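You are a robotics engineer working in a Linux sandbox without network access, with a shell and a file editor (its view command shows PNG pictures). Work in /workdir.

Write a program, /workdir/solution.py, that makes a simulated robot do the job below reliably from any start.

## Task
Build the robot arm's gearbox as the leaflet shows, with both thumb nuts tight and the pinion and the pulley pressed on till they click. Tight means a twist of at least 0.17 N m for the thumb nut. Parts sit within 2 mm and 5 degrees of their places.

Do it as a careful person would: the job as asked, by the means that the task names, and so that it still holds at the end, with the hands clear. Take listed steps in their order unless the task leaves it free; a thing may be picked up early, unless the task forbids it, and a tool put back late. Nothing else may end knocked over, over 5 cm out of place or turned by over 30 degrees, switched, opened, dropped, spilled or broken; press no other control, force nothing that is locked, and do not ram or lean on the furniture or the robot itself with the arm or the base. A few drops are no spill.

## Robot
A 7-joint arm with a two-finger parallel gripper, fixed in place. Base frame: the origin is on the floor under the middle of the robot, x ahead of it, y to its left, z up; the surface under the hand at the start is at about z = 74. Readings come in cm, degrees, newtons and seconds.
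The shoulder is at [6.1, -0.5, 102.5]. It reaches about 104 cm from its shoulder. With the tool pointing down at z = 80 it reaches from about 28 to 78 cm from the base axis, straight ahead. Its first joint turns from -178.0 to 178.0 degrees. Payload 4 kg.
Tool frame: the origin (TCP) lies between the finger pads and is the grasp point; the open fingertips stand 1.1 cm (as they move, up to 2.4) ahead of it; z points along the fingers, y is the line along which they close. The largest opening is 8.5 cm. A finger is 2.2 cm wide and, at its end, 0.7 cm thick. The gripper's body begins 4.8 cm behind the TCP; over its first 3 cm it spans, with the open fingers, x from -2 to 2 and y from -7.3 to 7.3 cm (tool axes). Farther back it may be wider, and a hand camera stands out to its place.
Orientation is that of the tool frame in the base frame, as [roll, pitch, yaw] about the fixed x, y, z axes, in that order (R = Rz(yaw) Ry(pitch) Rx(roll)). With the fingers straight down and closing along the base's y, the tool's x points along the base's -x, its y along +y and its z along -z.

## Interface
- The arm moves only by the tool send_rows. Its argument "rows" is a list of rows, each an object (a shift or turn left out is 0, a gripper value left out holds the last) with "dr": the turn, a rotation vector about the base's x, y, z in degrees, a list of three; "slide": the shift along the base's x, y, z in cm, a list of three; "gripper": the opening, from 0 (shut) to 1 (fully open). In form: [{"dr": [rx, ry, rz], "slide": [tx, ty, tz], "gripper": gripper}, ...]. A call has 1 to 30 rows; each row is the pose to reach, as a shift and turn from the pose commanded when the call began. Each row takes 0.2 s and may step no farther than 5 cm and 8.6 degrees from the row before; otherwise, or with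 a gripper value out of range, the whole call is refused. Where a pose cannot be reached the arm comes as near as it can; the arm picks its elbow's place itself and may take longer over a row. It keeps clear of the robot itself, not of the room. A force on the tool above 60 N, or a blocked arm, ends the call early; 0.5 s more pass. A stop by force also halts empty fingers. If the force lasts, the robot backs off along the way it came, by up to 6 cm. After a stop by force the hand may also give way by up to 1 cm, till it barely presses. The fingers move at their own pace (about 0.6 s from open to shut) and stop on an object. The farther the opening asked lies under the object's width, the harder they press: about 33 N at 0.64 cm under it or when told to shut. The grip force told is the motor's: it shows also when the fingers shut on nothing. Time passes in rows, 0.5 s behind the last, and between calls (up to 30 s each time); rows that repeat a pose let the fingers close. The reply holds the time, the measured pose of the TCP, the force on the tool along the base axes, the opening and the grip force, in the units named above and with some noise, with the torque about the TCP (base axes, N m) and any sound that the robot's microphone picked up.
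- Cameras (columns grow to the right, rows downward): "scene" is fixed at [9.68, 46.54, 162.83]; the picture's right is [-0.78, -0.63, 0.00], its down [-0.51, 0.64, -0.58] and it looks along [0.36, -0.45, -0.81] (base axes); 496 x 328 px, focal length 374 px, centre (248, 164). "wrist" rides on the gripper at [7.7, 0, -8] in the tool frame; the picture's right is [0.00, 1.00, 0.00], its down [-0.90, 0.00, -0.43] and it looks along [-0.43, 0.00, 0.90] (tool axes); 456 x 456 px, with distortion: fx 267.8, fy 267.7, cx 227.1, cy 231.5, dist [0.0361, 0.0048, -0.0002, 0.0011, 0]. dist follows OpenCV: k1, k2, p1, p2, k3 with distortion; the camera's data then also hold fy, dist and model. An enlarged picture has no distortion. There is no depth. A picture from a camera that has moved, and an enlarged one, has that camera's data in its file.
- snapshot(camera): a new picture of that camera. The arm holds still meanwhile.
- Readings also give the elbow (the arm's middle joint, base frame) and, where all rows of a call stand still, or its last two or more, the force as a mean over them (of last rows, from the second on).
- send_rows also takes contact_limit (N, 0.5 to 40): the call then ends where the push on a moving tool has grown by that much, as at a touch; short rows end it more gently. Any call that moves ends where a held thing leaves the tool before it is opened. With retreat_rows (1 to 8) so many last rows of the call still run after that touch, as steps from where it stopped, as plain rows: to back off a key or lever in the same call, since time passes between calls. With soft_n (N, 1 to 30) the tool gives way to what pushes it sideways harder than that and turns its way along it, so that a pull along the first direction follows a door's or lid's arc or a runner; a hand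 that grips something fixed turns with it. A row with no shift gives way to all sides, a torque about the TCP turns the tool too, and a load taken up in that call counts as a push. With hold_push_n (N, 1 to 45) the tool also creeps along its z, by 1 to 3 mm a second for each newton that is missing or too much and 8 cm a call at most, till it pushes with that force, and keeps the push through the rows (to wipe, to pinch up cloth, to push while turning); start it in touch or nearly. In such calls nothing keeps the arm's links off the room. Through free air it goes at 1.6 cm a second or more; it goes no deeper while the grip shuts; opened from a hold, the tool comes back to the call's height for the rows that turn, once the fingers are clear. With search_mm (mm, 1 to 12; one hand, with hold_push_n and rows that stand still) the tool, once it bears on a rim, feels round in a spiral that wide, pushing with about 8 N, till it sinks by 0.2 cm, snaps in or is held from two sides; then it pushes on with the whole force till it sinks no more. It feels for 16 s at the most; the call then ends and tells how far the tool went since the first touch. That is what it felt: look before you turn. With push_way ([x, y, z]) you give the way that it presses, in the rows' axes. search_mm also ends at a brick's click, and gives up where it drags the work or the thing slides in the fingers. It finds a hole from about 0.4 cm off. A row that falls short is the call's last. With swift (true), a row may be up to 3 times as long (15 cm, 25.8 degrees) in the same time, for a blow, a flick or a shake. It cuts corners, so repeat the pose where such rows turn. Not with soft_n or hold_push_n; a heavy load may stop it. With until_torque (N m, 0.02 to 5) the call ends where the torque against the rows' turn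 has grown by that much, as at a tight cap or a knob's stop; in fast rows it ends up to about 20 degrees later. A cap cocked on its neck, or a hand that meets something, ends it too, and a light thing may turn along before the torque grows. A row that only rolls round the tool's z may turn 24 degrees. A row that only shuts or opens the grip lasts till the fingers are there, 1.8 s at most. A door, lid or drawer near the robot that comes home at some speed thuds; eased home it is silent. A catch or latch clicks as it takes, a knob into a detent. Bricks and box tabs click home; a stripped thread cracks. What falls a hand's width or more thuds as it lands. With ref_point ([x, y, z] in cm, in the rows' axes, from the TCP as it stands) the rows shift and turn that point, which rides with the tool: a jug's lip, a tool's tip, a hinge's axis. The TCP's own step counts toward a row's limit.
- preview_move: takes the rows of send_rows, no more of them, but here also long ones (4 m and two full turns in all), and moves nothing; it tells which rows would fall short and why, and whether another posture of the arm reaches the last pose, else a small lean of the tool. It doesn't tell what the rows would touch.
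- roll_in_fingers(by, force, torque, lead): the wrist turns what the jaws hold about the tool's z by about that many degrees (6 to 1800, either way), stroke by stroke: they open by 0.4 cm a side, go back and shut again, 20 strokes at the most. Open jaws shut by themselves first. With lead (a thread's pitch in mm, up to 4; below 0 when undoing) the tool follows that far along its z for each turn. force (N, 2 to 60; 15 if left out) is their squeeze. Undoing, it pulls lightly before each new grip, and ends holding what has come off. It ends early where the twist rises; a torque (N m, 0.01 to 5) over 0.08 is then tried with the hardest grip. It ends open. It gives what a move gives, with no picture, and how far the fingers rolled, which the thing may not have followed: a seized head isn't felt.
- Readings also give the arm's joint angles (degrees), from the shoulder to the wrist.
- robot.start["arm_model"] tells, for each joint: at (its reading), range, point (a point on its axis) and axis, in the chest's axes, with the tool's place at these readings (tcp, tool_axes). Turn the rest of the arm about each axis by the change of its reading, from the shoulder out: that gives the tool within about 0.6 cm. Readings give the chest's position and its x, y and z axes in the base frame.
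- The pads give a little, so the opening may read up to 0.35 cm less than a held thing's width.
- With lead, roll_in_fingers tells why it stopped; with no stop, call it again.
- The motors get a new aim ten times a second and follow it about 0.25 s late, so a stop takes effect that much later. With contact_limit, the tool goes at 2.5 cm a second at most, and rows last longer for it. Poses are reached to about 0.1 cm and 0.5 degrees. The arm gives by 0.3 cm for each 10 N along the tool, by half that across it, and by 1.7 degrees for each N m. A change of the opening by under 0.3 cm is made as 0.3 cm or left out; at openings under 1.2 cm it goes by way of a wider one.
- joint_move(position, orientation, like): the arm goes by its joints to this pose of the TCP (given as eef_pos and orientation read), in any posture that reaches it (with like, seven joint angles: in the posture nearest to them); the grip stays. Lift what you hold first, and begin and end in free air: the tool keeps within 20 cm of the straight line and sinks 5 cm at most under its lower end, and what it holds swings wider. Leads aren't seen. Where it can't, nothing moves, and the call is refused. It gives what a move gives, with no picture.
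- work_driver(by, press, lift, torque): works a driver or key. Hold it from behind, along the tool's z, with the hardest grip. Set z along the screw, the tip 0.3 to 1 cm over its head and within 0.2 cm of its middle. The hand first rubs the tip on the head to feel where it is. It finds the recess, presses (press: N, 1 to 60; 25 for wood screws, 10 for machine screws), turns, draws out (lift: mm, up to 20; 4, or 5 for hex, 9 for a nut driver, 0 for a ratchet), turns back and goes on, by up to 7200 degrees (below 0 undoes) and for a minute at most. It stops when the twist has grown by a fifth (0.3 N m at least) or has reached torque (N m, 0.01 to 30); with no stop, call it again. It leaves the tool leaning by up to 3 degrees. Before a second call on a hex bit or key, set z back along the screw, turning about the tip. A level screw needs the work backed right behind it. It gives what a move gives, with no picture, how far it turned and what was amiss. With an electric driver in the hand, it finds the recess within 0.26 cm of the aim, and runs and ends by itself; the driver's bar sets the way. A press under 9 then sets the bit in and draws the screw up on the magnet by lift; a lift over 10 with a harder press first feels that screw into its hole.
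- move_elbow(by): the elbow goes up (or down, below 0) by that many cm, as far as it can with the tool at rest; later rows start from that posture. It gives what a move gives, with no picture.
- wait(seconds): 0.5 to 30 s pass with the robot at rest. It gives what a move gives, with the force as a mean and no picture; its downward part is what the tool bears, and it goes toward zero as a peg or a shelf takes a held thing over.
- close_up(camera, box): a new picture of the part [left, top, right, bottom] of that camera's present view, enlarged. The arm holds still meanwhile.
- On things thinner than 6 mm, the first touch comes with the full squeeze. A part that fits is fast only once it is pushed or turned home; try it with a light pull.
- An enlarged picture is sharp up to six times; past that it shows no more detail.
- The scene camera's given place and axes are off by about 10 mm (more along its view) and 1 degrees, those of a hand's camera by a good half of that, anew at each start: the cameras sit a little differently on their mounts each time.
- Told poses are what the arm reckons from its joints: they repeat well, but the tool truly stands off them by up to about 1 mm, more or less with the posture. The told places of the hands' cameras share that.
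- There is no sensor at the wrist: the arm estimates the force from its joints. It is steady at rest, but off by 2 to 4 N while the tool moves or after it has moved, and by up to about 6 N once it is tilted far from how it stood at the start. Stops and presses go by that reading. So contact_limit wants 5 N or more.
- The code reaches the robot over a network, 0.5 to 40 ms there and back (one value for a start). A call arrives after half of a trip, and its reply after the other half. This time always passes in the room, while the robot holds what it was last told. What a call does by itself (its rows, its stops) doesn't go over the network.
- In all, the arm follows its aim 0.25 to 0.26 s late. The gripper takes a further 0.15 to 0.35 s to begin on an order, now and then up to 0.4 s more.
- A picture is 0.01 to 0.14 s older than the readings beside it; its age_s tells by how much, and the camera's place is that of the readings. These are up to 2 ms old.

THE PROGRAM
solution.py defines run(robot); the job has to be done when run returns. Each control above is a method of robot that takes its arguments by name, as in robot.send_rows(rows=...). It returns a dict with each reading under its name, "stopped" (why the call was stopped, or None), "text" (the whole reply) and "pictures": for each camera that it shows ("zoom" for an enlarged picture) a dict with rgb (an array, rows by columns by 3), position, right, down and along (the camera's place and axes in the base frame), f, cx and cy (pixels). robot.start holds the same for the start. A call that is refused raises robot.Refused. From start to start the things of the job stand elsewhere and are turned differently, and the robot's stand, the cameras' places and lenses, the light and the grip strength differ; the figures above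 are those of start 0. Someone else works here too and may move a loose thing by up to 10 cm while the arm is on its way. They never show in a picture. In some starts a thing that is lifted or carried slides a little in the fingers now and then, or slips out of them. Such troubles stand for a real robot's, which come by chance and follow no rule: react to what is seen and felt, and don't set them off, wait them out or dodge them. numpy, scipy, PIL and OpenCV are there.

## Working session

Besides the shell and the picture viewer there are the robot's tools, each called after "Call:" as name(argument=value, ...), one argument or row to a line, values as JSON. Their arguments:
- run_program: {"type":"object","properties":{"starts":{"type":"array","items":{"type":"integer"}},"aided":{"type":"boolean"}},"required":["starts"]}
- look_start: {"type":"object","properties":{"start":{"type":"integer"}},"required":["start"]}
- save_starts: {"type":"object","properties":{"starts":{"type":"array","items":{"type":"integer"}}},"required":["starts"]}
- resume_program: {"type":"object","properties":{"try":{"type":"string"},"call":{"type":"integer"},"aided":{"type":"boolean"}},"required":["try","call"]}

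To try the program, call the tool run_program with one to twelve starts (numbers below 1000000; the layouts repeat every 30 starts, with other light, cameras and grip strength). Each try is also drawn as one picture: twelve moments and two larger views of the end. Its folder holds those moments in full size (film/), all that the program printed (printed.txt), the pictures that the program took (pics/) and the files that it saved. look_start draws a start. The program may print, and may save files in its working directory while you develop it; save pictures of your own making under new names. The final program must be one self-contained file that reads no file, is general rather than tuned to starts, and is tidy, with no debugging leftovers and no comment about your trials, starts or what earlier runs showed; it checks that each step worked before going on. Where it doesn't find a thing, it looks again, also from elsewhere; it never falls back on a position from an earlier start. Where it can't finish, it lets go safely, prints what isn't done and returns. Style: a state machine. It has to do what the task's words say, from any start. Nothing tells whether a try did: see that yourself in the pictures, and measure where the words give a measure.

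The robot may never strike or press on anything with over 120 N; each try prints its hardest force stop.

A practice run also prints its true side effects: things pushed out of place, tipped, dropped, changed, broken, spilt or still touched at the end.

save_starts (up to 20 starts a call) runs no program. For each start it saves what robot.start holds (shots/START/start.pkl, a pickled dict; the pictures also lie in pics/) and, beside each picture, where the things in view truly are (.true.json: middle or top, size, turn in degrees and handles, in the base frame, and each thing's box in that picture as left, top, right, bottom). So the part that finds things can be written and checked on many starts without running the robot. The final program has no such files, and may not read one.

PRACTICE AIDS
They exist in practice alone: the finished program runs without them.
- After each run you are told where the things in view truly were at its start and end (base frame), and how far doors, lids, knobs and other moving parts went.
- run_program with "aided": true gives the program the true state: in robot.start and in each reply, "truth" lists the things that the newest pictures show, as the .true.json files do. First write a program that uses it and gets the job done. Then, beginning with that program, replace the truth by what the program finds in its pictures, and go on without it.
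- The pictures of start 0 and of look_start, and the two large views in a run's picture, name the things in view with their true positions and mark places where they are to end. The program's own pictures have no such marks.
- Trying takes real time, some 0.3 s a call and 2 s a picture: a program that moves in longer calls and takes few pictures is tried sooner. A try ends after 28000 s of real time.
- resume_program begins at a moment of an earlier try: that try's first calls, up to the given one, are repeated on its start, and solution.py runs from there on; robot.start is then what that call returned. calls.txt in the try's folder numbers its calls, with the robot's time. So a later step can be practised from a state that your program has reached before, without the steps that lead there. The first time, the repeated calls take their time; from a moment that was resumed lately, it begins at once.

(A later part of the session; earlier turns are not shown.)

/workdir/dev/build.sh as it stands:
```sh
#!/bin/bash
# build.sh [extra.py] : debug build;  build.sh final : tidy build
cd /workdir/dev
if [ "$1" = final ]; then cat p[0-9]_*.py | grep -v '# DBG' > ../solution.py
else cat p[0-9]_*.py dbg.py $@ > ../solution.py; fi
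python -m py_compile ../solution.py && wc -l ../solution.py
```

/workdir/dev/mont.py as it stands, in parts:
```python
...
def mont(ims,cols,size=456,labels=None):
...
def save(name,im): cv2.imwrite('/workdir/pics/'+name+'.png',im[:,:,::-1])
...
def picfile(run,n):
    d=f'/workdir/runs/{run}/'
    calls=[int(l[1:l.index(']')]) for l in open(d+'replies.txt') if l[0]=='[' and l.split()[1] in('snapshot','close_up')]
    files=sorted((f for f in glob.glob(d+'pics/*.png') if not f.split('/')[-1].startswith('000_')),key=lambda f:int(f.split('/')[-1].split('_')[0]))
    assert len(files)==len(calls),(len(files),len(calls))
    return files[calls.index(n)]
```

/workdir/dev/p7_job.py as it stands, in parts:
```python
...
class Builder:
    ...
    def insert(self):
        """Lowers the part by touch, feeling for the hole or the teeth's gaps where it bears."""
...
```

```bash
cd /workdir/dev; cp ../solution.py /tmp/sol_x12.py; ./build.sh final; mkdir -p bak8; cp p*.py bak8/; python /tmp/unused.py; awk 'length>120' ../solution.py; grep -n "DBG\|note(\|sketch(" ../solution.py; ls ../runs | tail -20; cat x12.py; cat dbg.py; cat /tmp/mm.py
```

```text
2242 ../solution.py
once __post_init__
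attrs never read set()
undefined set()
046_start101
046_start102
046_start111
046_start92
046_start93
046_start94
046_start95
046_start96
046_start97
046_start98
046_start99
047_start3
047_start7
047_start8
048_start0
048_start11
048_start14
048_start19
048_start5
048_start8

# ---- experiment: the whole job, with parts dropped on their way
class Test(Builder):
    def truth(self):
        T = self.robot.snapshot(camera='scene').get('truth', [])
        return [(t['centre'], t['tilt'], t['yaw']) for t in T if KIND.get(t['name'], t['name']) == self.step.kind]
    def aim(self):
        if not hasattr(self, 'left'):
            self.rng = np.random.default_rng(int(abs(self.robot.start['eef_pos'][0]) * 100) + SEED); self.left = dict(DROPS); self.dropped = False
        arm, rng, step = self.arm, self.rng, self.step
        if not self.fit_to_insert(): return self.set_down
        if self.dropped: note('RECOVERED', step.name, self.setbacks); self.dropped = False; self.setbacks = 0
        if not self.left.get(step.name): return Builder.aim(self)
        self.left[step.name] -= 1
        yaw = self.work_yaw() if step.kind != 'bridge' else self.gearbox.yaw + (0 if self.load.axes[0, 0] > 0 else 180)
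        aside = 4.2 * heading(yaw + 90) * (step.kind == 'bridge')
        foot = at_height(self.gearbox.world([step.x, 0, 0]) + aside, CARRY_HEIGHT); lean = upright_lean(self.load)
        route = self.room.route(arm.station, (foot - hand_axes(yaw, lean) @ self.load.position, yaw, lean), arm.width, self.load)
        poses, start = [], arm.station
        for end in route:
            poses += arc(start, end); start = (end[0], azimuth(end[0]) + wrap(end[1] - azimuth(end[0])), end[2])
        poses += [poses[-1]] * 2
        k = int(rng.integers(2, len(poses) + 1))
        if k > 4: arm.follow(poses[:k - 2])
        roll = rng.uniform(-1, 1) * ROLL
        tail = [(p, turn(a[:, 0] * roll * (i + 1) / 4) @ a) for i, (p, a) in enumerate((poses + [poses[-1]] * 4)[max(k - 2, 0) * (k > 4):][:4])]
        tail = [tail[0]] + [t for a, b in zip(tail, tail[1:]) for t in (((a[0] + b[0]) / 2, turn(turn_vector(b[1] @ a[1].T) / 2) @ a[1]), b)]
        try:
            arm.follow(tail[:3]); arm.follow(tail[3:], self.width + 1.5)
        except self.robot.Refused: arm.grip(self.width + 1.5)
        self.missed_at, self.load = self.held().middle, None
        arm.line(arm.aim + 2 * UP, hand_axes(arm.yaw)); arm.grip(0)
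        note('DROP', step.name, k, len(poses), self.missed_at, self.gearbox.local(self.missed_at), self.truth())
        self.dropped = True; self.setbacks = 0
        raise Trouble('sabotage')
def run(robot):
    try: Test(Spy(robot)).run()
    except Exception: note(traceback.format_exc()); print('CRASH')
SEED = 1; ROLL = 16; DROPS = {'bridge': 4}


# ---- DBG
import os, time, traceback
np.set_printoptions(precision=2, suppress=True, linewidth=200)
_LOG = open('log.txt', 'w') if not globals().get('OFFLINE') else None
_CALLS = [0]
TRUTH = {}
def note(*a):
    s = ' '.join(('%.2f' % x) if isinstance(x, (float, np.floating)) else str(x) for x in a)
    if _LOG: _LOG.write('[%d] %s\n' % (_CALLS[0], s)); _LOG.flush()
    else: print(s)
def sketch(tag, view, things, screens=()):
    if not _LOG: return
    im = np.clip(255 * (view.rgb / 255.) ** 0.8, 0, 255).astype(np.uint8).copy()
    for t in things:
        if t is None: continue
        for u in view.project(t.edges(view.eye, screens)[0]):
            if abs(u).max() < 3000: cv2.circle(im, (int(round(u[0])), int(round(u[1]))), 1, (255, 0, 255), -1)
    cv2.imwrite('s%03d_%s.jpg' % (_CALLS[0], tag.replace(' ', '_')), im[:, :, ::-1])
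class Spy:
    def __init__(self, robot):
        self._r = robot; self.start = robot.start; self.Refused = robot.Refused; self._truth(robot.start)
        self._f = open('replies.txt', 'w')
    def _truth(self, r):
        self.truth = r.get('truth') or []
        for t in self.truth: TRUTH[(t['name'], tuple(t['centre']))] = t
    def __getattr__(self, name):
        f = getattr(self._r, name)
        def call(**k):
            _CALLS[0] += 1
            r = f(**k); self._truth(r)
            short = {a: (b if a != 'rows' else (len(b), {c: np.round(d, 2).tolist() for c, d in b[-1].items()})) for a, b in k.items()}
            lines = [l for l in r['text'].split('\n') if not l.startswith(('chest', 'elbow'))]
            self._f.write('[%d] %s %s\n    %s\n' % (_CALLS[0], name, short, ' | '.join(lines))); self._f.flush()
            return r
        return call
KIND = {'motor pinion': 'pinion', 'steel axle': 'axle', 'ball bearing': 'bearing', 'belt pulley': 'pulley', 'gearbox frame': 'frame', 'gearbox bridge': 'bridge', 'axle rack': 'rack'}
def tell(tag, arm):
    t = arm.reply['text']; extra = [l for l in t.split('\n') if not l.startswith(('clock','eef','orient','force','mean','moment','width','finger_f','joint','elbow','chest'))]
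    note(tag, arm.position, 'F', arm.force, 'M', arm.reply['moment'], 'w', arm.width, extra)
def truth_of(job):
    if not job.step: return ''
    out = []
    for t in job.robot.truth:
        if KIND.get(t['name'], t['name']) == job.step.kind:
            c = np.array(t['centre'])
            out.append((t['centre'], t['tilt']) + ((job.gearbox.local(c).round(1).tolist(),) if job.gearbox is not None and apart(c, job.gearbox.position) < 13 else ()))
    return 'T ' + str(out)
def dump_exam(job, views, kind, point, levels, known):
    import pickle
    T = [t for t in job.robot.truth if KIND.get(t['name'], t['name']) == kind]
    vs = [dict(png=cv2.imencode('.png', v.rgb)[1], f=v.focal[0], fy=v.focal[1], cx=v.centre[0], cy=v.centre[1], dist=v.dist, position=v.eye,
               right=v.axes[:, 0], down=v.axes[:, 1], along=v.axes[:, 2]) for v in views]
    pickle.dump((vs, kind, point, levels, [(t.kind, t.position, t.axes) for t in known], T), open('e%03d.pkl' % _CALLS[0], 'wb'))

def nut_truth(job):
    T = job.robot.snapshot(camera='wrist').get('truth') or []
    note('nut truth', [(t['yaw'], t['centre']) for t in T if t['name'] == 'thumb nut' and apart(t['centre'], job.arm.position) < 1],
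         [t['yaw'] for t in T if t['name'] in ('gearbox frame', 'gearbox bridge')])
import sys,cv2,glob
sys.path.insert(0,'/workdir/dev')
from mont import *
def pics(run):
    d=f'/workdir/runs/{run}/'
    calls=[int(l.split()[0]) for l in open(d+'calls.txt') if l.split()[-1] in('snapshot','close_up')]
    files=sorted((f for f in glob.glob(d+'pics/*.png') if not f.split('/')[-1].startswith('000_')),key=lambda f:int(f.split('/')[-1].split('_')[0]))
    assert len(files)==len(calls),(len(files),len(calls))
    return dict(zip(calls,files))
if __name__=='__main__':
    run,a,b,name=sys.argv[1],int(sys.argv[2]),int(sys.argv[3]),sys.argv[4]
    P=pics(run); ks=[k for k in P if a<=k<=b]
    n=len(ks); cols=4 if n<=16 else 6
    save(name,mont([cv2.imread(P[k])[:,:,::-1] for k in ks],cols,400 if n<=16 else 270,ks))
```

```bash
cd /workdir/runs; d=$(ls -d 048*11*); echo $d; ls $d | head -50; grep -n "" $d/log.txt | awk -F: '$1>0' | tail -150 | cut -c1-260
```

```text
048_start11
calls.txt
e1003.pkl
e1013.pkl
e1023.pkl
e1043.pkl
e1053.pkl
e1063.pkl
e1073.pkl
e1080.pkl
e1087.pkl
e1094.pkl
e1101.pkl
e1108.pkl
e1121.pkl
e1129.pkl
e1141.pkl
e1157.pkl
e1173.pkl
e1187.pkl
e1197.pkl
e1209.pkl
e1228.pkl
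e1238.pkl
e1249.pkl
e1260.pkl
e1267.pkl
e1274.pkl
e1281.pkl
e1288.pkl
e1296.pkl
e1309.pkl
e1318.pkl
e1330.pkl
e1345.pkl
e1361.pkl
e1374.pkl
e1384.pkl
e1395.pkl
e1413.pkl
e1423.pkl
e1433.pkl
e1443.pkl
e1450.pkl
e1457.pkl
e1464.pkl
e1471.pkl
e1478.pkl
e1492.pkl
e1499.pkl
e1511.pkl
1352:[1600] identify [57.08 56.85 75.  ] [('pillar', 0.32), ('bearing', 0.24)]
1353:[1607] fallen bridge [53.49 21.41 74.5 ] [(0, np.float64(-0.0), 1.08), (0, np.float64(-0.0), 0.94)]
1354:[1607] exam [53.42 21.35 74.48] 0.32 1.08 T []
1355:[1609] bridge template 0.61 0.37
1356:[1609] bridge [53.49 21.38 74.  ] -29.24 0.60
1357:[1609] rack template 0.38 0.16
1358:[1609] rack [22.42 47.62 74.  ] 89.54 0.32
1359:[1610] identify [57.02 56.98 75.  ] [('bearing', 0.27), ('pillar', 0.25)]
1360:[1617] fallen bridge [53.49 21.38 74.5 ] [(0, np.float64(0.0), 1.06), (0, np.float64(0.0), 0.91)]
1361:[1617] exam [53.42 21.39 74.52] 0.27 1.06 T []
1362:[1619] bridge template 0.56 0.35
1363:[1619] bridge [53.52 21.46 74.  ] -29.08 0.56
1364:[1619] rack template 0.67 0.17
1365:[1619] rack [52.9  -3.82 74.  ] 83.06 0.67
1366:[1620] identify [56.03 16.17 75.  ] [('pillar', 0.27), ('bearing', 0.12)]
1367:[1626] ELBOW [  9.3  41.2 -32.   83.1  23.1  62.4  68.9]
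1368:[1627]       [ 19.9  37.8 -13.   83.6   9.1  59.7  79.7] [-0.02 -0.01  0.02] None
1369:[1628] fallen bridge [53.52 21.46 74.5 ] [(0, np.float64(-0.1), 1.07), (1, np.float64(-0.1), 0.93)]
1370:[1628] exam [53.42 21.37 74.46] 0.46 1.07 T []
1371:[1631] ELBOW [ 33.7  29.8  35.9  88.3 -18.2  67.7 -70.1]
1372:[1632]       [ 27.8  28.5  26.3  88.  -13.1  66.6 -74.6] [0.01 0.02 0.01] None
1373:[1636] fallen bridge [52.28 11.96 81.23] [(1, np.float64(6.1), 0.29), (18, np.float64(7.0), 0.19)]
1374:[1636] exam [54.59 15.48 80.72] 1.20 0.29 T []
1375:[1643] fallen bridge [47.57 13.63 81.23] [(0, np.float64(6.2), 0.2), (8, np.float64(1.1), 0.26)]
1376:[1643] exam [53.42 19.78 76.92] 8.35 0.26 T []
1377:[1650] fallen bridge [57.   10.3  81.23] [(0, np.float64(6.2), 0.19), (22, np.float64(6.8), 0.17)]
1378:[1650] exam [51.78 16.12 80.73] 0.09 0.19 T []
1379:[1657] fallen bridge [42.86 15.3  81.23] [(0, np.float64(6.2), 0.14), (7, np.float64(10.9), 0.19)]
1380:[1657] exam [47.93 16.51 86.1 ] 6.96 0.19 T []
1381:[1660] ELBOW [ 15.5  31.5  31.1  93.6 -18.1  59.9 -70. ]
1382:[1661]       [  9.6  30.3  21.8  93.3 -12.5  58.7 -74.9] [0.03 0.01 0.01] None
1383:[1665] fallen bridge [53.26 -0.76 76.8 ] [(0, np.float64(-0.0), 0.21), (0, np.float64(1.8), 0.18), (1, np.float64(0.3), 0.19), (41, np.float64(-6.6), 0.18)]
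1384:[1665] exam [56.48  5.36 74.48] 0.12 0.21 T []
1385:[1667] bridge template 0.31 0.22
1386:[1667] bridge [53.01 -4.44 74.  ] -96.94 0.30
1387:[1667] rack template 0.67 0.18
1388:[1667] rack [52.85 -3.78 74.  ] -96.86 0.68
1389:[1667] changed []
1390:[1669] bridge template 0.59 0.29
1391:[1669] bridge [53.52 21.37 74.  ] -29.08 0.57
1392:[1669] rack template 0.66 0.17
1393:[1669] rack [52.84 -3.83 74.  ] 83.11 0.67
1394:[1670] identify [54.76 16.91 75.  ] [('thumb nut', 0.19), ('pillar', -0.04)]
1395:[1676] ELBOW [  2.7  45.1 -45.7  83.1  34.   66.   60.7]
1396:[1677]       [ 19.8  37.6 -13.2  83.9   9.5  59.4  79.3] [-0.03  0.01  0.01] None
1397:[1678] fallen bridge [53.52 21.37 74.5 ] [(0, np.float64(-0.0), 1.09), (0, np.float64(-0.0), 0.93)]
1398:[1678] exam [53.43 21.38 74.49] 0.28 1.09 T []
1399:[1678] changed [array([55.29, 19.78, 75.  ])]
1400:[1681] ELBOW [ 37.6  40.4  34.   82.4 -23.8  64.4 -67.7]
1401:[1682]       [ 22.2  37.5   6.6  81.8  -4.7  60.9 -82.5] [-0.02 -0.03  0.03] None
1402:[1685] ELBOW [  4.   43.7 -38.9  80.5  28.5  65.7  65.2]
1403:[1686]       [20.  38.1 -8.8 81.3  6.3 61.  81.9] [ 0.01  0.03 -0.01] None
1404:[1687] fallen bridge [55.29 19.78 75.  ] [(0, np.float64(-0.0), 0.87), (0, np.float64(-0.0), 0.88)]
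1405:[1687] exam [53.42 21.36 74.47] 0.22 0.88 T []
1406:[1689] bridge template 0.60 0.29
1407:[1689] bridge [53.51 21.4  74.  ] -29.22 0.62
1408:[1689] rack template 0.75 0.17
1409:[1689] rack [52.84 -3.72 74.  ] 83.32 0.76
1410:[1690] identify [48.14 20.91 75.  ] [('pillar', 0.15), ('bearing', 0.12)]
1411:[1691] identify [54.13  5.34 75.  ] [('thumb nut', 0.3), ('pillar', 0.15)]
1412:[1698] fallen bridge [53.51 21.4  74.5 ] [(0, np.float64(-0.0), 1.02), (0, np.float64(-0.1), 0.89)]
1413:[1698] exam [53.43 21.38 74.46] 0.10 1.02 T []
1414:[1698] changed [array([55.4 , 19.85, 75.  ])]
1415:[1700] bridge template 0.44 0.36
1416:[1700] bridge [73.12 27.2  74.  ] -90.05 0.36
1417:[1700] rack template 0.36 0.22
1418:[1700] rack [57.98 64.27 74.  ] -176.69 0.27
1419:[1701] identify [57.03 57.02 75.  ] [('pillar', 0.37), ('bearing', 0.29)]
1420:[1701] changed []
1421:[1703] bridge template 0.40 0.34
1422:[1703] bridge [73.23 27.31 74.  ] -92.62 0.34
1423:[1703] rack template 0.35 0.22
1424:[1703] rack [58.59 63.65 74.  ] 4.65 0.27
1425:[1704] identify [57.13 56.9  75.  ] [('pillar', 0.31), ('bearing', 0.23)]
1426:[1705] identify [60.16 18.07 75.  ] [('pillar', 0.26), ('bearing', 0.16)]
1427:[1705] changed [array([59.5 , 18.49, 75.  ])]
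1428:[1712] fallen bridge [59.5  18.49 75.  ] [(0, np.float64(-0.0), 0.52), (1, np.float64(-0.1), 0.5)]
1429:[1712] exam [54.21 20.94 74.49] 0.46 0.52 T []
1430:[1714] bridge template 0.40 0.34
1431:[1714] bridge [73.54 17.75 74.  ] 90.04 0.35
1432:[1714] rack template 0.31 0.16
1433:[1714] rack [77.49 10.1  74.  ] -92.35 0.25
1434:[1715] identify [60.51 17.77 75.  ] [('pillar', 0.28), ('bearing', 0.13)]
1435:[1715] changed [array([60.71, 17.33, 75.  ])]
1436:[1717] bridge template 0.33 0.27
1437:[1717] bridge [77.72  9.48 74.  ] 96.57 0.25
1438:[1717] rack template 0.43 0.15
1439:[1717] rack [ 79.67 -56.95  74.  ] 89.84 0.45
1440:[1718] identify [ 75.86 -51.86  75.  ] [('bearing', 0.13), ('thumb nut', -0.0)]
1441:[1718] changed []
1442:[1720] bridge template 0.21 0.13
1443:[1720] bridge [ 31.77 -54.    74.  ] -0.09 0.23
1444:[1720] rack template 0.31 0.12
1445:[1720] rack [ 58.64 -53.41  74.  ] 0.03 0.29
1446:[1721] identify [ 68.63 -52.67  75.  ] [('bearing', 0.13), ('thumb nut', 0.01)]
1447:[1722] identify [ 25.59 -50.88  75.  ] [('pillar', 0.1), ('bearing', 0.08)]
1448:[1728] fallen bridge [ 71.84 -54.16  75.  ] [(1, np.float64(-0.1), 0.4), (4, np.float64(-0.9), 0.4)]
1449:[1728] exam [ 66.34 -49.61  74.43] 1.49 0.40 T []
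1450:[1730] bridge template 0.43 0.36
1451:[1730] bridge [73.36 17.6  74.  ] 89.86 0.36
1452:[1730] rack template 0.70 0.22
1453:[1730] rack [52.94 -3.78 74.  ] 83.51 0.69
1454:[1732] bridge template 0.60 0.37
1455:[1732] bridge [53.5  21.45 74.  ] -29.12 0.64
1456:[1732] rack template 0.73 0.17
1457:[1732] rack [52.87 -3.7  74.  ] -96.86 0.74
1458:[1733] identify [56.95 15.66 75.  ] [('pillar', 0.19), ('bearing', 0.13)]
1459:[1739] ELBOW [  9.3  41.1 -32.1  83.4  23.4  62.1  68.4]
1460:[1740]       [ 20.   37.7 -12.9  83.9   9.3  59.4  79.3] [-0.02 -0.    0.  ] None
1461:[1741] fallen bridge [53.5  21.45 74.5 ] [(0, np.float64(-0.1), 1.07), (1, np.float64(-0.1), 0.92)]
1462:[1741] exam [53.42 21.38 74.46] 0.40 1.07 T []
1463:[1743] bridge template 0.54 0.29
1464:[1743] bridge [53.38 21.46 74.  ] -29.16 0.53
1465:[1743] rack template 0.34 0.13
1466:[1743] rack [21.75 62.34 74.  ] -90.16 0.31
1467:[1744] identify [56.62 15.96 75.  ] [('pillar', 0.23), ('bearing', 0.11)]
1468:[1751] fallen bridge [53.38 21.46 74.5 ] [(0, np.float64(-0.0), 1.03), (0, np.float64(-0.0), 0.89)]
1469:[1751] exam [53.42 21.37 74.49] 0.21 1.03 T []
1470:[1753] bridge template 0.30 0.25
1471:[1753] bridge [65.43 74.33 74.  ] -167.04 0.23
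1472:[1753] rack template 0.43 0.23
1473:[1753] rack [54.02 69.41 74.  ] 89.38 0.37
1474:[1754] identify [59.88 82.81 75.  ] [('pinion', 0.34), ('output gear', -1.32)]
1475:[1755] identify [56.91 57.07 75.  ] [('pillar', 0.33), ('bearing', 0.22)]
1476:[1761] fallen bridge [60.38 70.75 75.  ] [(0, np.float64(-0.0), 0.2), (23, np.float64(0.8), 0.13)]
1477:[1761] exam [64.41 67.88 74.51] 0.21 0.20 T []
1478:[1763] bridge template 0.39 0.33
1479:[1763] bridge [73.39 27.12 74.  ] -90.10 0.35
1480:[1763] rack template 0.43 0.24
1481:[1763] rack [87.92 51.62 74.  ] -167.08 0.40
1482:[1764] identify [98.4  58.24 75.  ] [('pillar', 0.22), ('bearing', 0.12)]
1483:[1765] identify [98.92 49.5  75.  ] [('pillar', 0.16), ('bearing', 0.1)]
1484:[1766] identify [95.04 30.32 75.  ] [('pillar', 0.13), ('bearing', 0.11)]
1485:[1767] identify [57.13 56.92 75.  ] [('pillar', 0.28), ('bearing', 0.25)]
1486:[1768] ELBOW [ -7.4  21.8  31.4  80.5 -19.1  49.6  14.3]
1487:[1769]       [-23.   20.5   7.5  79.9  -4.4  47.9   3.1] [ 0.02 -0.01  0.05] None
1488:[1770] bridge template 0.18 0.12
1489:[1770] bridge [102.19 -27.28  74.  ] -90.51 0.23
1490:[1770] rack template 0.42 0.15
1491:[1770] rack [ 79.55 -57.44  74.  ] 90.07 0.40
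1492:[1771] identify [ 76.88 -53.56  75.  ] [('pillar', 0.15), ('bearing', 0.15)]
1493:[1772] identify [ 98.89 -10.34  75.  ] [('pillar', 0.11), ('bearing', 0.09)]
1494:[1773] identify [ 53.42 -51.27  75.  ] [('bearing', 0.13), ('thumb nut', 0.04)]
1495:[1780] fallen bridge [52.6  -6.76 76.8 ] [(0, np.float64(0.0), 0.14), (0, np.float64(1.8), 0.14), (0, np.float64(0.4), 0.13), (7, np.float64(-0.9), 0.28)]
1496:[1780] exam [53.03 -3.95 74.58] 6.60 0.28 T []
1497:[1780] -- fetch bridge
1498:[1780] -- shove bridge
1499:[1780] TROUBLE the fingers could not get round the bridge None T []
1500:[1780] -- recover bridge
1501:[1780] -- withdraw bridge
```

```bash
cd /workdir/runs/048_start11; grep -n "DROP\|TROUBLE\|RECOV\|STOCK" log.txt | head -12 | cut -c1-600; awk '/DROP/{c++} c>=3' log.txt | head -50 | cut -c1-220; ls s4*.jpg; ls ../048_start11/*.png film; cat ../../dev/tl.py; cat ../../dev/mont.py
```

```text
26:[64] STOCK [('leaflet', [81.5, 8.4]), ('frame', [49.9, 12.8]), ('bridge', [71.1, 0.8]), ('rack', [52.9, -3.8]), ('axle', [52.4, -8.1]), ('axle', [52.9, -3.8]), ('axle', [53.4, 0.6]), ('pillar', [62.6, -13.8]), ('short spacer', [65.2, 2.2]), ('long spacer', [61.7, -2.1]), ('short spacer', [45.7, -19.1]), ('thumb nut', [42.1, -1.7]), ('pinion', [64.9, 27.5]), ('pulley', [56.2, 24.6]), ('double gear', [48.4, 25.5]), ('pillar', [66.2, 18.8]), ('unknown', [59.8, 70.3]), ('output gear', [68.8, 41.8]), ('double gear', [72.9, 30.6]), ('bearing', [73.0, 22.3]), ('unknown', [84.0, 53.8]), ('unknown',
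246:[316] DROP bridge 5 15 [63.27  9.73 88.63] [13.6   1.55 14.6 ] [([66.3, 6.2, 74.5], 0, -73.0)]
247:[316] TROUBLE sabotage None T [([66.3, 6.2, 74.5], 0)]
263:[334] RECOVERED bridge 1
264:[340] DROP bridge 6 14 [57.22 13.67 88.53] [ 6.59  3.25 14.49] [([64.5, 15.8, 74.5], 0, -28.0)]
265:[340] TROUBLE sabotage None T [([64.5, 15.8, 74.5], 0)]
291:[374] RECOVERED bridge 2
292:[379] DROP bridge 3 12 [47.37 34.7  88.6 ] [-9.71 19.8  14.57] [([46.3, 38.5, 74.5], 0, -44.0)]
293:[379] TROUBLE sabotage None T [([46.3, 38.5, 74.5], 0)]
311:[400] RECOVERED bridge 1
312:[406] DROP bridge 9 12 [51.28 16.52 88.6 ] [ 0.03  3.96 14.57] []
313:[406] TROUBLE sabotage None T []
[379] DROP bridge 3 12 [47.37 34.7  88.6 ] [-9.71 19.8  14.57] [([46.3, 38.5, 74.5], 0, -44.0)]
[379] TROUBLE sabotage None T [([46.3, 38.5, 74.5], 0)]
[379] -- recover bridge
[380] -- search bridge
[382] bridge template 0.80 0.38
[382] bridge [46.37 38.56 74.  ] -43.83 0.84
[382] rack template 0.27 0.17
[382] rack [25.34 56.09 74.  ] -91.90 0.24
[383] identify [54.79 65.42 75.  ] [('long spacer', 0.35), ('output gear', 0.32)]
[384] identify [57.03 56.96 75.  ] [('pillar', 0.27), ('bearing', 0.27)]
[391] fallen bridge [46.37 38.56 74.5 ] [(0, np.float64(-0.0), 1.15), (0, np.float64(-0.0), 1.01)]
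[391] exam [46.33 38.49 74.51] 0.25 1.15 T [([46.3, 38.5, 74.5], 0)]
[391] -- fetch bridge
[395] rim 0.77 0.79
[395] look [-0.    0.02  0.01] 0.79 1.13 lean -0.20
[395] -- pick bridge
[396] grasp Grasp(cost=np.float64(-1.2079027496167947), station=(array([46.33, 38.51, 76.39]), np.float64(-43.87738456462911), 0), width=4.8, opening=6.199999999999999) laying (np.float64(0.0), np.float64(0.0050368576942
[399] grip 4.80 [-0.    0.03  2.37] 0.74
[400] -- aim bridge
[400] RECOVERED bridge 1
[406] DROP bridge 9 12 [51.28 16.52 88.6 ] [ 0.03  3.96 14.57] []
[406] TROUBLE sabotage None T []
[406] -- recover bridge
[407] -- search bridge
[409] bridge template 0.61 0.38
[409] bridge [53.47 21.44 74.  ] -29.14 0.65
[409] rack template 0.78 0.18
[409] rack [52.8  -3.69 74.  ] 83.16 0.77
[412] ELBOW [ 43.6  40.7  39.7  85.4 -27.8  63.8 -64. ]
[413]       [ 34.8  37.8  23.8  84.9 -16.7  60.6 -72.9] [0.03 0.01 0.02] None
[417] fallen bridge [53.47 21.44 74.5 ] [(0, np.float64(-0.0), 1.07), (0, np.float64(-0.0), 0.91)]
[417] exam [53.42 21.39 74.5 ] 0.25 1.07 T []
[417] -- fetch bridge
[417] -- shove bridge
[417] TROUBLE the fingers could not get round the bridge None T []
[417] -- recover bridge
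[417] -- search bridge
[419] bridge template 0.60 0.37
[419] bridge [53.5  21.44 74.  ] -29.25 0.65
[419] rack template 0.39 0.18
[419] rack [53.15 -3.74 74.  ] -92.84 0.42
[420] identify [57.09 56.88 75.  ] [('pillar', 0.32), ('bearing', 0.25)]
[423] ELBOW [ 10.2  40.8 -30.2  82.9  21.8  62.3  69.9]
[424]       [28.  36.9  0.8 83.9 -0.6 59.4 87.3] [-0.02  0.04 -0.01] None
[427] ELBOW [ 47.2  43.   47.1  85.2 -33.2  66.5 -59.9]
[428]       [ 35.2  38.1  24.6  84.7 -17.3  61.  -72.3] [0.04 0.01 0.  ] None
[429] fallen bridge [53.5  21.44 74.5 ] [(0, np.float64(-0.0), 1.06), (0, np.float64(-0.0), 0.92)]
[429] exam [53.43 21.38 74.49] 0.32 1.06 T []
[429] -- fetch bridge
[429] -- shove bridge
s417_exam.jpg
s420_spot.jpg
s429_exam.jpg
s432_spot.jpg
s439_exam.jpg
s442_spot.jpg
s449_exam.jpg
s452_spot.jpg
s459_exam.jpg
s462_spot.jpg
s469_exam.jpg
s472_spot.jpg
s480_exam.jpg
s483_spot.jpg
s491_exam.jpg
s494_spot.jpg
../048_start11/film.png

film:
00_0s.png
01_90s.png
02_229s.png
03_446s.png
04_829s.png
05_1183s.png
06_1878s.png
07_2587s.png
08_3184s.png
09_3722s.png
10_4583s.png
11_5302s.png
import sys,glob,pickle,time,json; sys.path.insert(0,'/workdir/dev')
from mont import mont,save,picfile
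OFFLINE=True
for _f in sorted(glob.glob('/workdir/dev/p[0-9]_*.py'))+['/workdir/dev/dbg.py']: exec(compile(open(_f).read(),_f,'exec'))
np.set_printoptions(precision=3,suppress=True,linewidth=200)
def draw(view,things,screens=(),g=0.75,up=1):
    im=np.clip(255*(view.rgb/255.)**g,0,255).astype(np.uint8).copy()
    if up!=1: im=cv2.resize(im,None,fx=up,fy=up,interpolation=cv2.INTER_CUBIC)
    for t in things:
        if t is None: continue
        for u in (view.project(t.edges(view.eye,screens)[0])+.5)*up-.5:
            if abs(u).max()<3000: cv2.circle(im,(int(round(u[0])),int(round(u[1]))),1 if up==1 else 0,(255,0,255),-1)
    return im
def loadpic(run,n):
    f=picfile(run,n)
    p=json.load(open(f[:-4]+'.json')); p['rgb']=cv2.imread(f)[:,:,::-1].copy(); return p
import sys,pickle,cv2,numpy as np
def mont(ims,cols,size=456,labels=None):
    out=[]
    for i,im in enumerate(ims):
        im=cv2.resize(im,(size,int(size*im.shape[0]/im.shape[1])),interpolation=cv2.INTER_AREA if size<im.shape[1] else cv2.INTER_CUBIC)
        c=np.zeros((size,size,3),np.uint8); c[:im.shape[0]]=im[:size]
        if labels: cv2.putText(c,str(labels[i]),(4,16),0,0.5,(0,0,0),3); cv2.putText(c,str(labels[i]),(4,16),0,0.5,(255,255,0),1)
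        out.append(c)
    while len(out)%cols: out.append(np.zeros_like(out[0]))
    return np.vstack([np.hstack(out[i:i+cols]) for i in range(0,len(out),cols)])
def save(name,im): cv2.imwrite('/workdir/pics/'+name+'.png',im[:,:,::-1])
import glob
def picfile(run,n):
    d=f'/workdir/runs/{run}/'
    calls=[int(l[1:l.index(']')]) for l in open(d+'replies.txt') if l[0]=='[' and l.split()[1] in('snapshot','close_up')]
    files=sorted((f for f in glob.glob(d+'pics/*.png') if not f.split('/')[-1].startswith('000_')),key=lambda f:int(f.split('/')[-1].split('_')[0]))
    assert len(files)==len(calls),(len(files),len(calls))
    return files[calls.index(n)]
```

```bash
cd /workdir/dev; cat > /tmp/a.py <<'E'
import sys; sys.path.insert(0,'/workdir/dev')
from mont import *
ims=[cv2.imread('/workdir/runs/048_start11/s417_exam.jpg')[:,:,::-1], cv2.imread(picfile('048_start11',409))[:,:,::-1]]
import glob
print(sorted(glob.glob('/workdir/runs/048_start8/s4[4-9]*')))
ims+=[cv2.imread(f)[:,:,::-1] for f in sorted(glob.glob('/workdir/runs/048_start8/s4[4-9]*exam*'))[:4]]
save('w1',mont(ims,3,456))
E
timeout 100 python /tmp/a.py; cd ../runs/048_start8; awk '/DROP/{c++} c>=4' log.txt | head -30 | cut -c1-250;  grep -n "DROP\|TROUBLE\|RECOV" log.txt | cut -c1-250 | head -30
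```

```text
['/workdir/runs/048_start8/s447_spot.jpg', '/workdir/runs/048_start8/s448_spot.jpg', '/workdir/runs/048_start8/s455_exam.jpg', '/workdir/runs/048_start8/s462_exam.jpg', '/workdir/runs/048_start8/s470_exam.jpg', '/workdir/runs/048_start8/s477_exam.jpg', '/workdir/runs/048_start8/s484_exam.jpg', '/workdir/runs/048_start8/s487_spot.jpg', '/workdir/runs/048_start8/s488_spot.jpg', '/workdir/runs/048_start8/s496_exam.jpg']
253:[320] DROP bridge 5 18 [59.48 22.81 88.57] [-12.05  11.49  14.49] []
254:[320] TROUBLE sabotage None T []
269:[339] TROUBLE the fingers could not get round the bridge None T []
303:[387] RECOVERED bridge 3
304:[393] DROP bridge 9 17 [54.09 31.64 88.58] [-5.99  3.11 14.5 ] [([55.8, 25.3, 75.7], 8, -135.0)]
305:[393] TROUBLE sabotage None T [([55.8, 25.3, 75.7], 8, [-8.2, 9.3, 1.6])]
342:[437] RECOVERED bridge 2
343:[443] DROP bridge 12 20 [52.99 33.03 88.49] [-4.79  1.81 14.4 ] [([53.3, 28.9, 76.4], 62, -172.0)]
344:[443] TROUBLE sabotage None T [([53.3, 28.9, 76.4], 62, [-5.4, 5.9, 2.3])]
527:[642] TROUBLE the bridge is nowhere to be seen None T [([53.3, 28.9, 76.4], 62, [-5.4, 5.9, 2.3])]
662:[796] TROUBLE the bridge is nowhere to be seen None T [([53.3, 28.9, 76.4], 62, [-5.4, 5.9, 2.3])]
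807:[962] TROUBLE the bridge is nowhere to be seen None T [([53.3, 28.9, 76.4], 62, [-5.4, 5.9, 2.3])]
```

View /workdir/pics/w1.png

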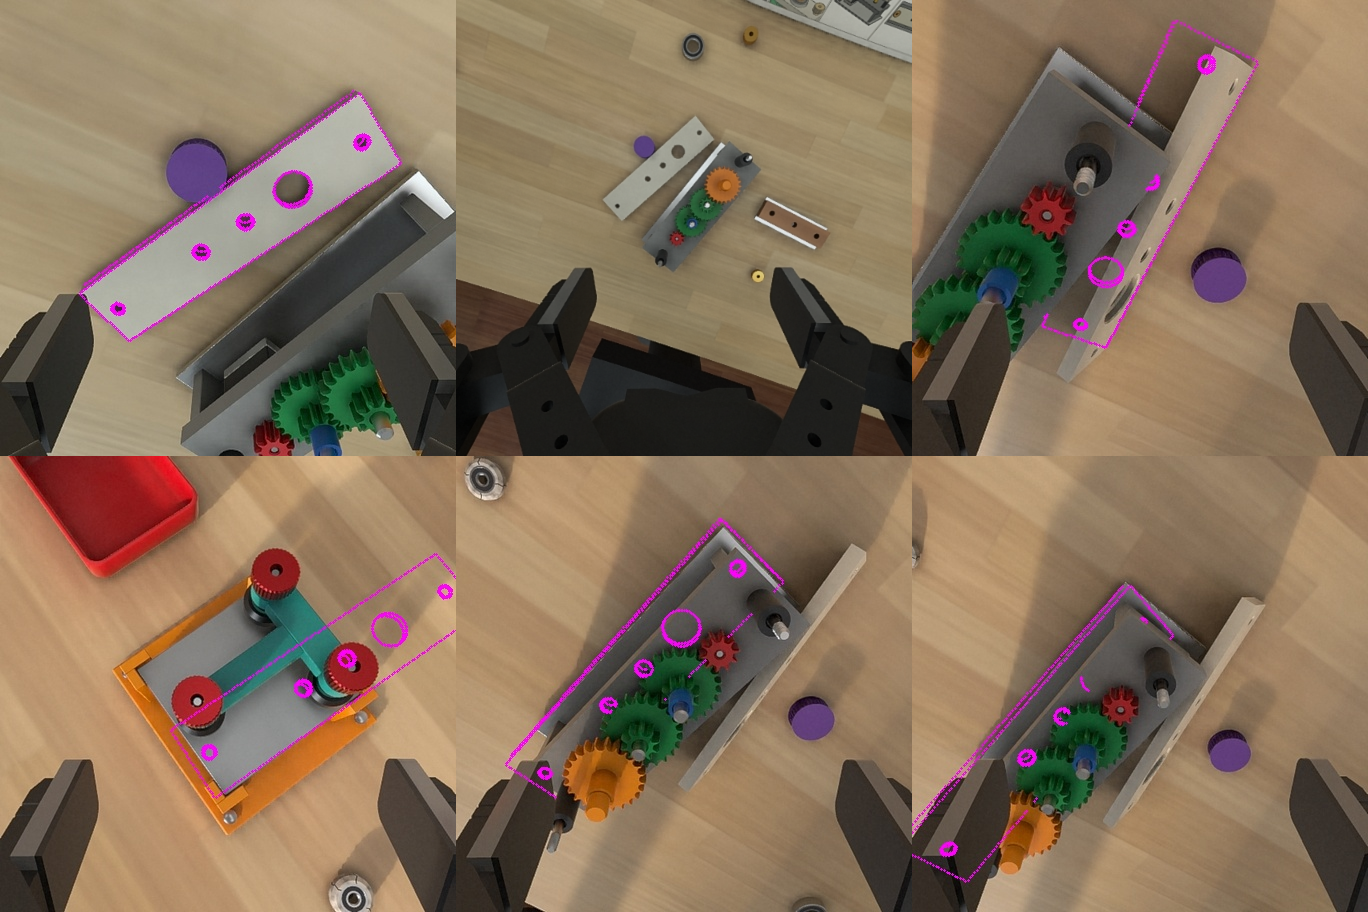

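```bash
cd /workdir/dev; cat x11.py; cat xlib.py; cat ed.py
```

```text
# ---- experiment: the bridge is turned over again and again
class Test(Builder):
    turns = 0; pretend = True
    @property
    def step(self):
        return STEPS[12] if self.turns < TURNS else None
    def truth(self):
        return [(t['centre'], t['tilt'], t['yaw']) for t in self.robot.snapshot(camera='scene').get('truth', []) if 'bridge' in t['name']]
    def fetch(self):
        global PRETEND
        PRETEND = True
        note('TRUE', self.truth())
        return Builder.fetch(self)
    def turn_over(self):
        try: return Builder.turn_over(self)
        finally:
            note('TURNED', self.truth()); self.done = getattr(self, 'done', 0) + 1; self.setbacks = 0
    def set_down(self):
        state = Builder.set_down(self)
        self.turns = getattr(self, 'done', 0)
        return state if self.step else self.withdraw
_faced = faced
def faced(view, thing, screens=()):
    if thing.kind != 'bridge': return thing
    note('face', 'UPTURNED' if _faced(view, thing, screens).upturned else 'right')
    return replace(thing, shape=UPTURNED_BRIDGE)
def run(robot):
    try: Test(Spy(robot)).run()
    except Exception: note(traceback.format_exc()); print('CRASH')
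TURNS = 4
import numpy as np, pickle, math
from scipy.spatial.transform import Rotation as Ro
np.set_printoptions(precision=3,suppress=True,linewidth=200)
CAM_P=np.array([7.7,0,-8.0]); CAM_R=np.array([[0,1,0],[-.9026,0,-.4305],[-.4305,0,.9026]]).T
def rv(v): return Ro.from_rotvec(np.radians(v)).as_matrix()
def down(yaw):
    c,s=math.cos(math.radians(yaw)),math.sin(math.radians(yaw))
    return np.array([[c,s,0],[s,-c,0],[0,0,-1.0]])
class X:
    def __init__(s,robot):
        s.robot=robot; s.log=[]; s.take(robot.start)
    def take(s,r,tag=''):
        if 'eef_pos' in r:
            s.r=r; s.p=np.array(r['eef_pos'],float); s.R=Ro.from_euler('xyz',r['orientation'],degrees=True).as_matrix(); s.q=np.array(r['joint angles'])
        s.log.append((tag,r)); return r
    def go(s,p,R=None,grip=None,step=4.5,hold=0,**kw):
        R=s.R if R is None else R
        d=np.array(p,float)-s.p; w=np.degrees(Ro.from_matrix(R@s.R.T).as_rotvec())
        n=max(1,math.ceil(np.linalg.norm(d)/step),math.ceil(np.linalg.norm(w)/8.3))
        rows=[{'slide':list(d*i/n),'dr':list(w*i/n)} for i in range(1,n+1)]
        rows+= [dict(rows[-1])]*hold
        if grip is not None:
            for r in rows: r['gripper']=grip
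        r=s.take(s.robot.send_rows(rows=rows[:30],**kw),'go')
        if r['stopped']: print('STOP',r['stopped'])
        return r
    def err(s,p,R): return s.p-p, np.degrees(Ro.from_matrix(s.R@R.T).as_rotvec())
    def jm(s,p,R,like=None):
        kw={} if like is None else {'like':list(map(float,like))}
        return s.take(s.robot.joint_move(position=list(map(float,p)),orientation=list(Ro.from_matrix(R).as_euler('xyz',degrees=True)),**kw),'jm')
    def snap(s,tag=''): return s.take(s.robot.snapshot(camera='wrist'),tag)
    def zoom(s,P,size,tag=''):
        c=CAM_R.T@(s.R.T@(np.array(P)-s.p)-CAM_P)
        u,v=227.1+267.8*c[0]/c[2],231.5+267.8*c[1]/c[2]; h=max(38,267.8*size/2/c[2])
        u=min(max(u,h),456-h); v=min(max(v,h),456-h)
        return s.take(s.robot.close_up(camera='wrist',box=[u-h,v-h,u+h,v+h]),tag)
    def view(s,P,dist,yaw,ang,tilt=0):
        # camera sees P from 'ang' degrees off the vertical
        R=down(yaw)@rv([0,-tilt,0])
        x=down(yaw)[:,0]
        cam=np.array(P)+dist*(x*math.sin(math.radians(ang))+np.array([0,0,1])*math.cos(math.radians(ang)))
        return cam-R@CAM_P,R
    def save(s): pickle.dump(s.log,open('log.pkl','wb'))
def sub(f,a,b,n=1):
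    s=open(f).read(); assert s.count(a)>=1,(f,a)
    if n==1: assert s.count(a)==1,(f,a,s.count(a))
    open(f,'w').write(s.replace(a,b))
def between(f,a,b,new):
    s=open(f).read(); assert s.count(a)==1,(f,a,s.count(a)); i=s.index(a); j=s.index(b,i) if b else len(s)
    open(f,'w').write(s[:i]+new+s[j:])
```

```bash
cd /workdir/runs/048_start0; awk -F'[][]' '$2>=465 && $2<=760' log.txt | grep -v "template\|identify\|ELBOW\|^\[[0-9]*\]       \|rack \[" | cut -c1-240 | head -120
```

```text
[465] grip 4.81 [-0.11 -0.02  2.31] 0.75
[466] -- aim bridge
[466] RECOVERED bridge 4
[472] DROP bridge 14 30 [55.59  2.22 88.54] [ 0.85  2.91 14.53] [([65.6, 2.4, 77.6], 18, 180.0)]
[472] TROUBLE sabotage None T [([65.6, 2.4, 77.6], 18, [0.7, 12.9, 3.6])]
[472] -- recover bridge
[473] -- search bridge
[475] bridge [66.49  2.54 74.  ] 179.12 0.53
[483] fallen bridge [66.49  2.54 74.5 ] [(1, np.float64(-0.0), 0.29), (17, np.float64(-0.3), 0.64)]
[483] exam [66.64  2.5  77.3 ] 17.38 0.64 T [([65.6, 2.4, 77.6], 18, [0.7, 12.9, 3.6])]
[483] -- fetch bridge
[486] rim 0.11 0.12
[486] look [-1.11  0.82  0.  ] 0.12 0.17 lean -0.30
[486] TROUBLE the bridge is not where it was None T [([65.6, 2.4, 77.6], 18, [0.7, 12.9, 3.6])]
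[486] -- recover bridge
[487] -- search bridge
[489] bridge [65.47  2.69 74.  ] 178.53 0.49
[496] fallen bridge [65.47  2.69 74.5 ] [(0, np.float64(0.0), 0.26), (17, np.float64(-0.7), 0.47)]
[496] exam [67.78  2.48 76.91] 17.42 0.47 T [([65.6, 2.4, 77.6], 18, [0.7, 12.9, 3.6])]
[498] bridge [65.93  1.1  74.  ] -171.86 0.49
[506] fallen bridge [65.93  1.1  74.5 ] [(0, np.float64(0.0), 0.24), (17, np.float64(-0.5), 0.47)]
[506] exam [67.12  2.49 77.12] 17.44 0.47 T [([65.6, 2.4, 77.6], 18, [0.7, 12.9, 3.6])]
[506] -- fetch bridge
[509] rim 0.06 0.08
[509] look [-0.64  0.1   0.01] 0.09 0.13 lean 0.10
[509] TROUBLE the bridge is not where it was None T [([65.6, 2.4, 77.6], 18, [0.7, 12.9, 3.6])]
[509] -- recover bridge
[510] -- search bridge
[512] bridge [65.61  2.48 74.  ] 179.95 0.51
[519] fallen bridge [65.61  2.48 74.5 ] [(0, np.float64(-0.0), 0.22), (17, np.float64(-0.3), 0.64)]
[519] exam [66.65  2.48 77.31] 17.39 0.64 T [([65.6, 2.4, 77.6], 18, [0.7, 12.9, 3.6])]
[521] bridge [65.96  1.15 74.  ] -172.18 0.46
[530] fallen bridge [65.96  1.15 74.5 ] [(0, np.float64(-0.0), 0.25), (17, np.float64(-0.4), 0.61)]
[530] exam [66.63  2.47 77.23] 17.40 0.61 T [([65.6, 2.4, 77.6], 18, [0.7, 12.9, 3.6])]
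[532] bridge [65.95  4.03 74.  ] 170.75 0.52
[540] fallen bridge [65.95  4.03 74.5 ] [(1, np.float64(-0.1), 0.26), (17, np.float64(-0.3), 0.64)]
[540] exam [66.65  2.5  77.28] 17.38 0.64 T [([65.6, 2.4, 77.6], 18, [0.7, 12.9, 3.6])]
[540] -- fetch bridge
[543] rim 0.14 0.11
[543] look [-0.47  0.03 -0.  ] 0.12 0.17 lean -0.20
[543] TROUBLE the bridge is not where it was None T [([65.6, 2.4, 77.6], 18, [0.7, 12.9, 3.6])]
[543] -- recover bridge
[544] -- search bridge
[546] bridge [65.5   2.64 74.  ] 179.21 0.52
[553] fallen bridge [65.5   2.64 74.5 ] [(1, np.float64(0.0), 0.28), (17, np.float64(-0.6), 0.48)]
[553] exam [67.55  2.48 77.03] 17.41 0.48 T [([65.6, 2.4, 77.6], 18, [0.7, 12.9, 3.6])]
[555] bridge [66.04  1.08 74.  ] -171.49 0.49
[564] fallen bridge [66.04  1.08 74.5 ] [(0, np.float64(-0.0), 0.26), (17, np.float64(-0.7), 0.49)]
[564] exam [67.8   2.48 76.92] 17.43 0.49 T [([65.6, 2.4, 77.6], 18, [0.7, 12.9, 3.6])]
[566] bridge [65.81  3.91 74.  ] 171.49 0.50
[573] fallen bridge [65.81  3.91 74.5 ] [(1, np.float64(0.0), 0.26), (17, np.float64(-0.3), 0.63)]
[573] exam [66.66  2.49 77.31] 17.40 0.63 T [([65.6, 2.4, 77.6], 18, [0.7, 12.9, 3.6])]
[580] fallen bridge [52.67  5.56 81.21] [(0, np.float64(6.1), 0.19), (20, np.float64(2.6), 0.23)]
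[580] exam [59.22  2.53 80.21] 20.11 0.23 T [([65.6, 2.4, 77.6], 18, [0.7, 12.9, 3.6])]
[587] fallen bridge [52.68  0.56 81.21] [(0, np.float64(6.0), 0.22), (18, np.float64(2.1), 0.43)]
[587] exam [59.2   2.52 79.69] 17.66 0.43 T [([65.6, 2.4, 77.6], 18, [0.7, 12.9, 3.6])]
[595] fallen bridge [52.67 10.56 81.21] [(0, np.float64(6.2), 0.16), (43, np.float64(-1.5), 0.15)]
[595] exam [56.94  6.61 80.73] 0.22 0.16 T [([65.6, 2.4, 77.6], 18, [0.7, 12.9, 3.6])]
[603] fallen bridge [52.68 -4.44 81.21] [(0, np.float64(6.1), 0.16), (46, np.float64(0.4), 0.16)]
[603] exam [56.6   0.28 80.64] 0.12 0.16 T [([65.6, 2.4, 77.6], 18, [0.7, 12.9, 3.6])]
[610] fallen bridge [ 58.61 -19.57  76.8 ] [(0, np.float64(-0.0), 0.18), (0, np.float64(1.8), 0.15), (0, np.float64(0.4), 0.19), (9, np.float64(-1.0), 0.13)]
[610] exam [ 54.64 -23.24  74.99] 0.32 0.19 T [([65.6, 2.4, 77.6], 18, [0.7, 12.9, 3.6])]
[612] bridge [67.95  3.98 74.  ] 167.68 0.39
[614] changed [array([61.35,  3.82, 75.  ]), array([73.11,  1.55, 75.  ])]
[622] fallen bridge [61.35  3.82 75.  ] [(1, np.float64(-0.2), 0.25), (17, np.float64(-0.0), 0.88)]
[622] exam [65.69  2.5  77.6 ] 17.43 0.88 T [([65.6, 2.4, 77.6], 18, [0.7, 12.9, 3.6])]
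[622] -- fetch bridge
[625] rim 0.61 0.69
[625] look [0.01 0.02 0.01] 0.69 0.99 lean -8.20
[625] -- pick bridge
[626] grasp Grasp(cost=np.float64(-0.8308678826365363), station=(array([65.68,  2.53, 79.53]), np.float64(359.69497560716013), -8), width=4.8, opening=6.199999999999999) laying (np.float64(9.5), np.float64(0.06786930429508885)) [ 6.6 53.7 1
[629] grip 4.81 [ 0.11 -0.02  2.32] 0.71
[630] -- aim bridge
[630] RECOVERED bridge 4
[635] DROP bridge 4 19 [64.31  2.66 91.61] [ 0.41 11.63 17.6 ] [([65.8, 3.0, 74.9], 2, -178.0)]
[635] TROUBLE sabotage None T [([65.8, 3.0, 74.9], 2)]
[635] -- recover bridge
[636] -- search bridge
[638] bridge [65.99  3.08 74.  ] -177.69 0.72
[646] fallen bridge [65.99  3.08 74.5 ] [(1, np.float64(0.0), 0.79), (2, np.float64(0.0), 0.88)]
[646] exam [65.92  3.04 74.9 ] 2.14 0.88 T [([65.8, 3.0, 74.9], 2)]
[646] -- fetch bridge
[649] rim 0.63 0.71
[649] look [0.   0.03 0.03] 0.71 1.01 lean -0.10
[649] -- pick bridge
[650] grasp Grasp(cost=np.float64(-1.4981910277977717), station=(array([65.91,  3.07, 76.8 ]), np.float64(2.3930078438135354), 0), width=4.8, opening=6.199999999999999) laying (np.float64(2.0), np.float64(0.016599327970288902)) [ 4.9 53.6  
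[653] grip 4.81 [-0.18 -0.02  2.36] 0.76
[654] -- aim bridge
[654] RECOVERED bridge 1
[654] TROUBLE the hand has no way to its place None T [([65.7, 3.0, 78.0], 2)]
[654] -- recover bridge
[655] -- aim bridge
[657] load [-0.18 -0.02  2.36] 0.76 firm [ 0.05 -0.    0.03] 0.10 sunk [ 0.07  0.06 -1.55] 0.10
[657] askew [0.02 0.19 0.12] 20.85 0.70
[657] SLID [48.49  3.53 88.26] T [([48.3, 3.3, 88.7], 21, [-0.2, -4.4, 14.7])]
[657] -- set_down bridge
[660] load [ 0.01 -0.    2.25] 0.70 firm [0.01 0.   0.  ] 0.70 sunk [0.01 0.   0.  ] 0.70
[663] laid [64.16 -0.01 74.73] 0.20 0.22 lean -18.50 [ 0.06 -0.01 -0.16] False [ -3.   56.6  14.5  74.2 -35.6  59.6 -57.4]
[665] -- fetch bridge
[668] rim 0.66 0.74
[668] look [ 0.03 -0.02  0.02] 0.73 1.05 lean 0.10
[668] -- pick bridge
[669] grasp Grasp(cost=np.float64(-1.2000073875491077), station=(array([64.19, -0.03, 76.4 ]), np.float64(89.96982029777129), 0), width=4.8, opening=6.199999999999999) laying (np.float64(0.0), np.float64(0.0)) [ -9.   54.1 -17.1  75.   17.1
[672] grip 4.81 [-0.09 -0.01  2.35] 0.78
[673] -- aim bridge
[676] load [-0.09 -0.01  2.35] 0.78 firm [ 0.01  0.   -0.  ] 0.76 sunk [ 0.01  0.   -0.  ] 0.76
[677] box [ 0.51 -0.25 -0.  ] 0.12 0.22
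[677] -- find_gearbox bridge
[683] moved [0.2, 0.18, 0.2, 0.28, 0.28, 0.28]
[683] TROUBLE the gearbox was not where it had been None T [([47.4, -12.2, 108.1], 16)]
[683] -- recover bridge
[683] -- aim bridge
[685] load [-0.09 -0.02  2.35] 0.76 firm [0. 0. 0.] 0.76 sunk [0. 0. 0.] 0.76
[686] box [ 0.02 -0.06  0.  ] -0.09 0.36
[686] -- insert bridge
[690] insert [-0.05  0.02 -0.05] [-3.1  0.3  5.4] False
[692] -- fasten bridge
[692] -- check bridge
[695] box [-0.01 -0.06 -0.  ] -0.01 0.58
[695] fits [(0.02, 0.75), (0.02, 0.75)]
```

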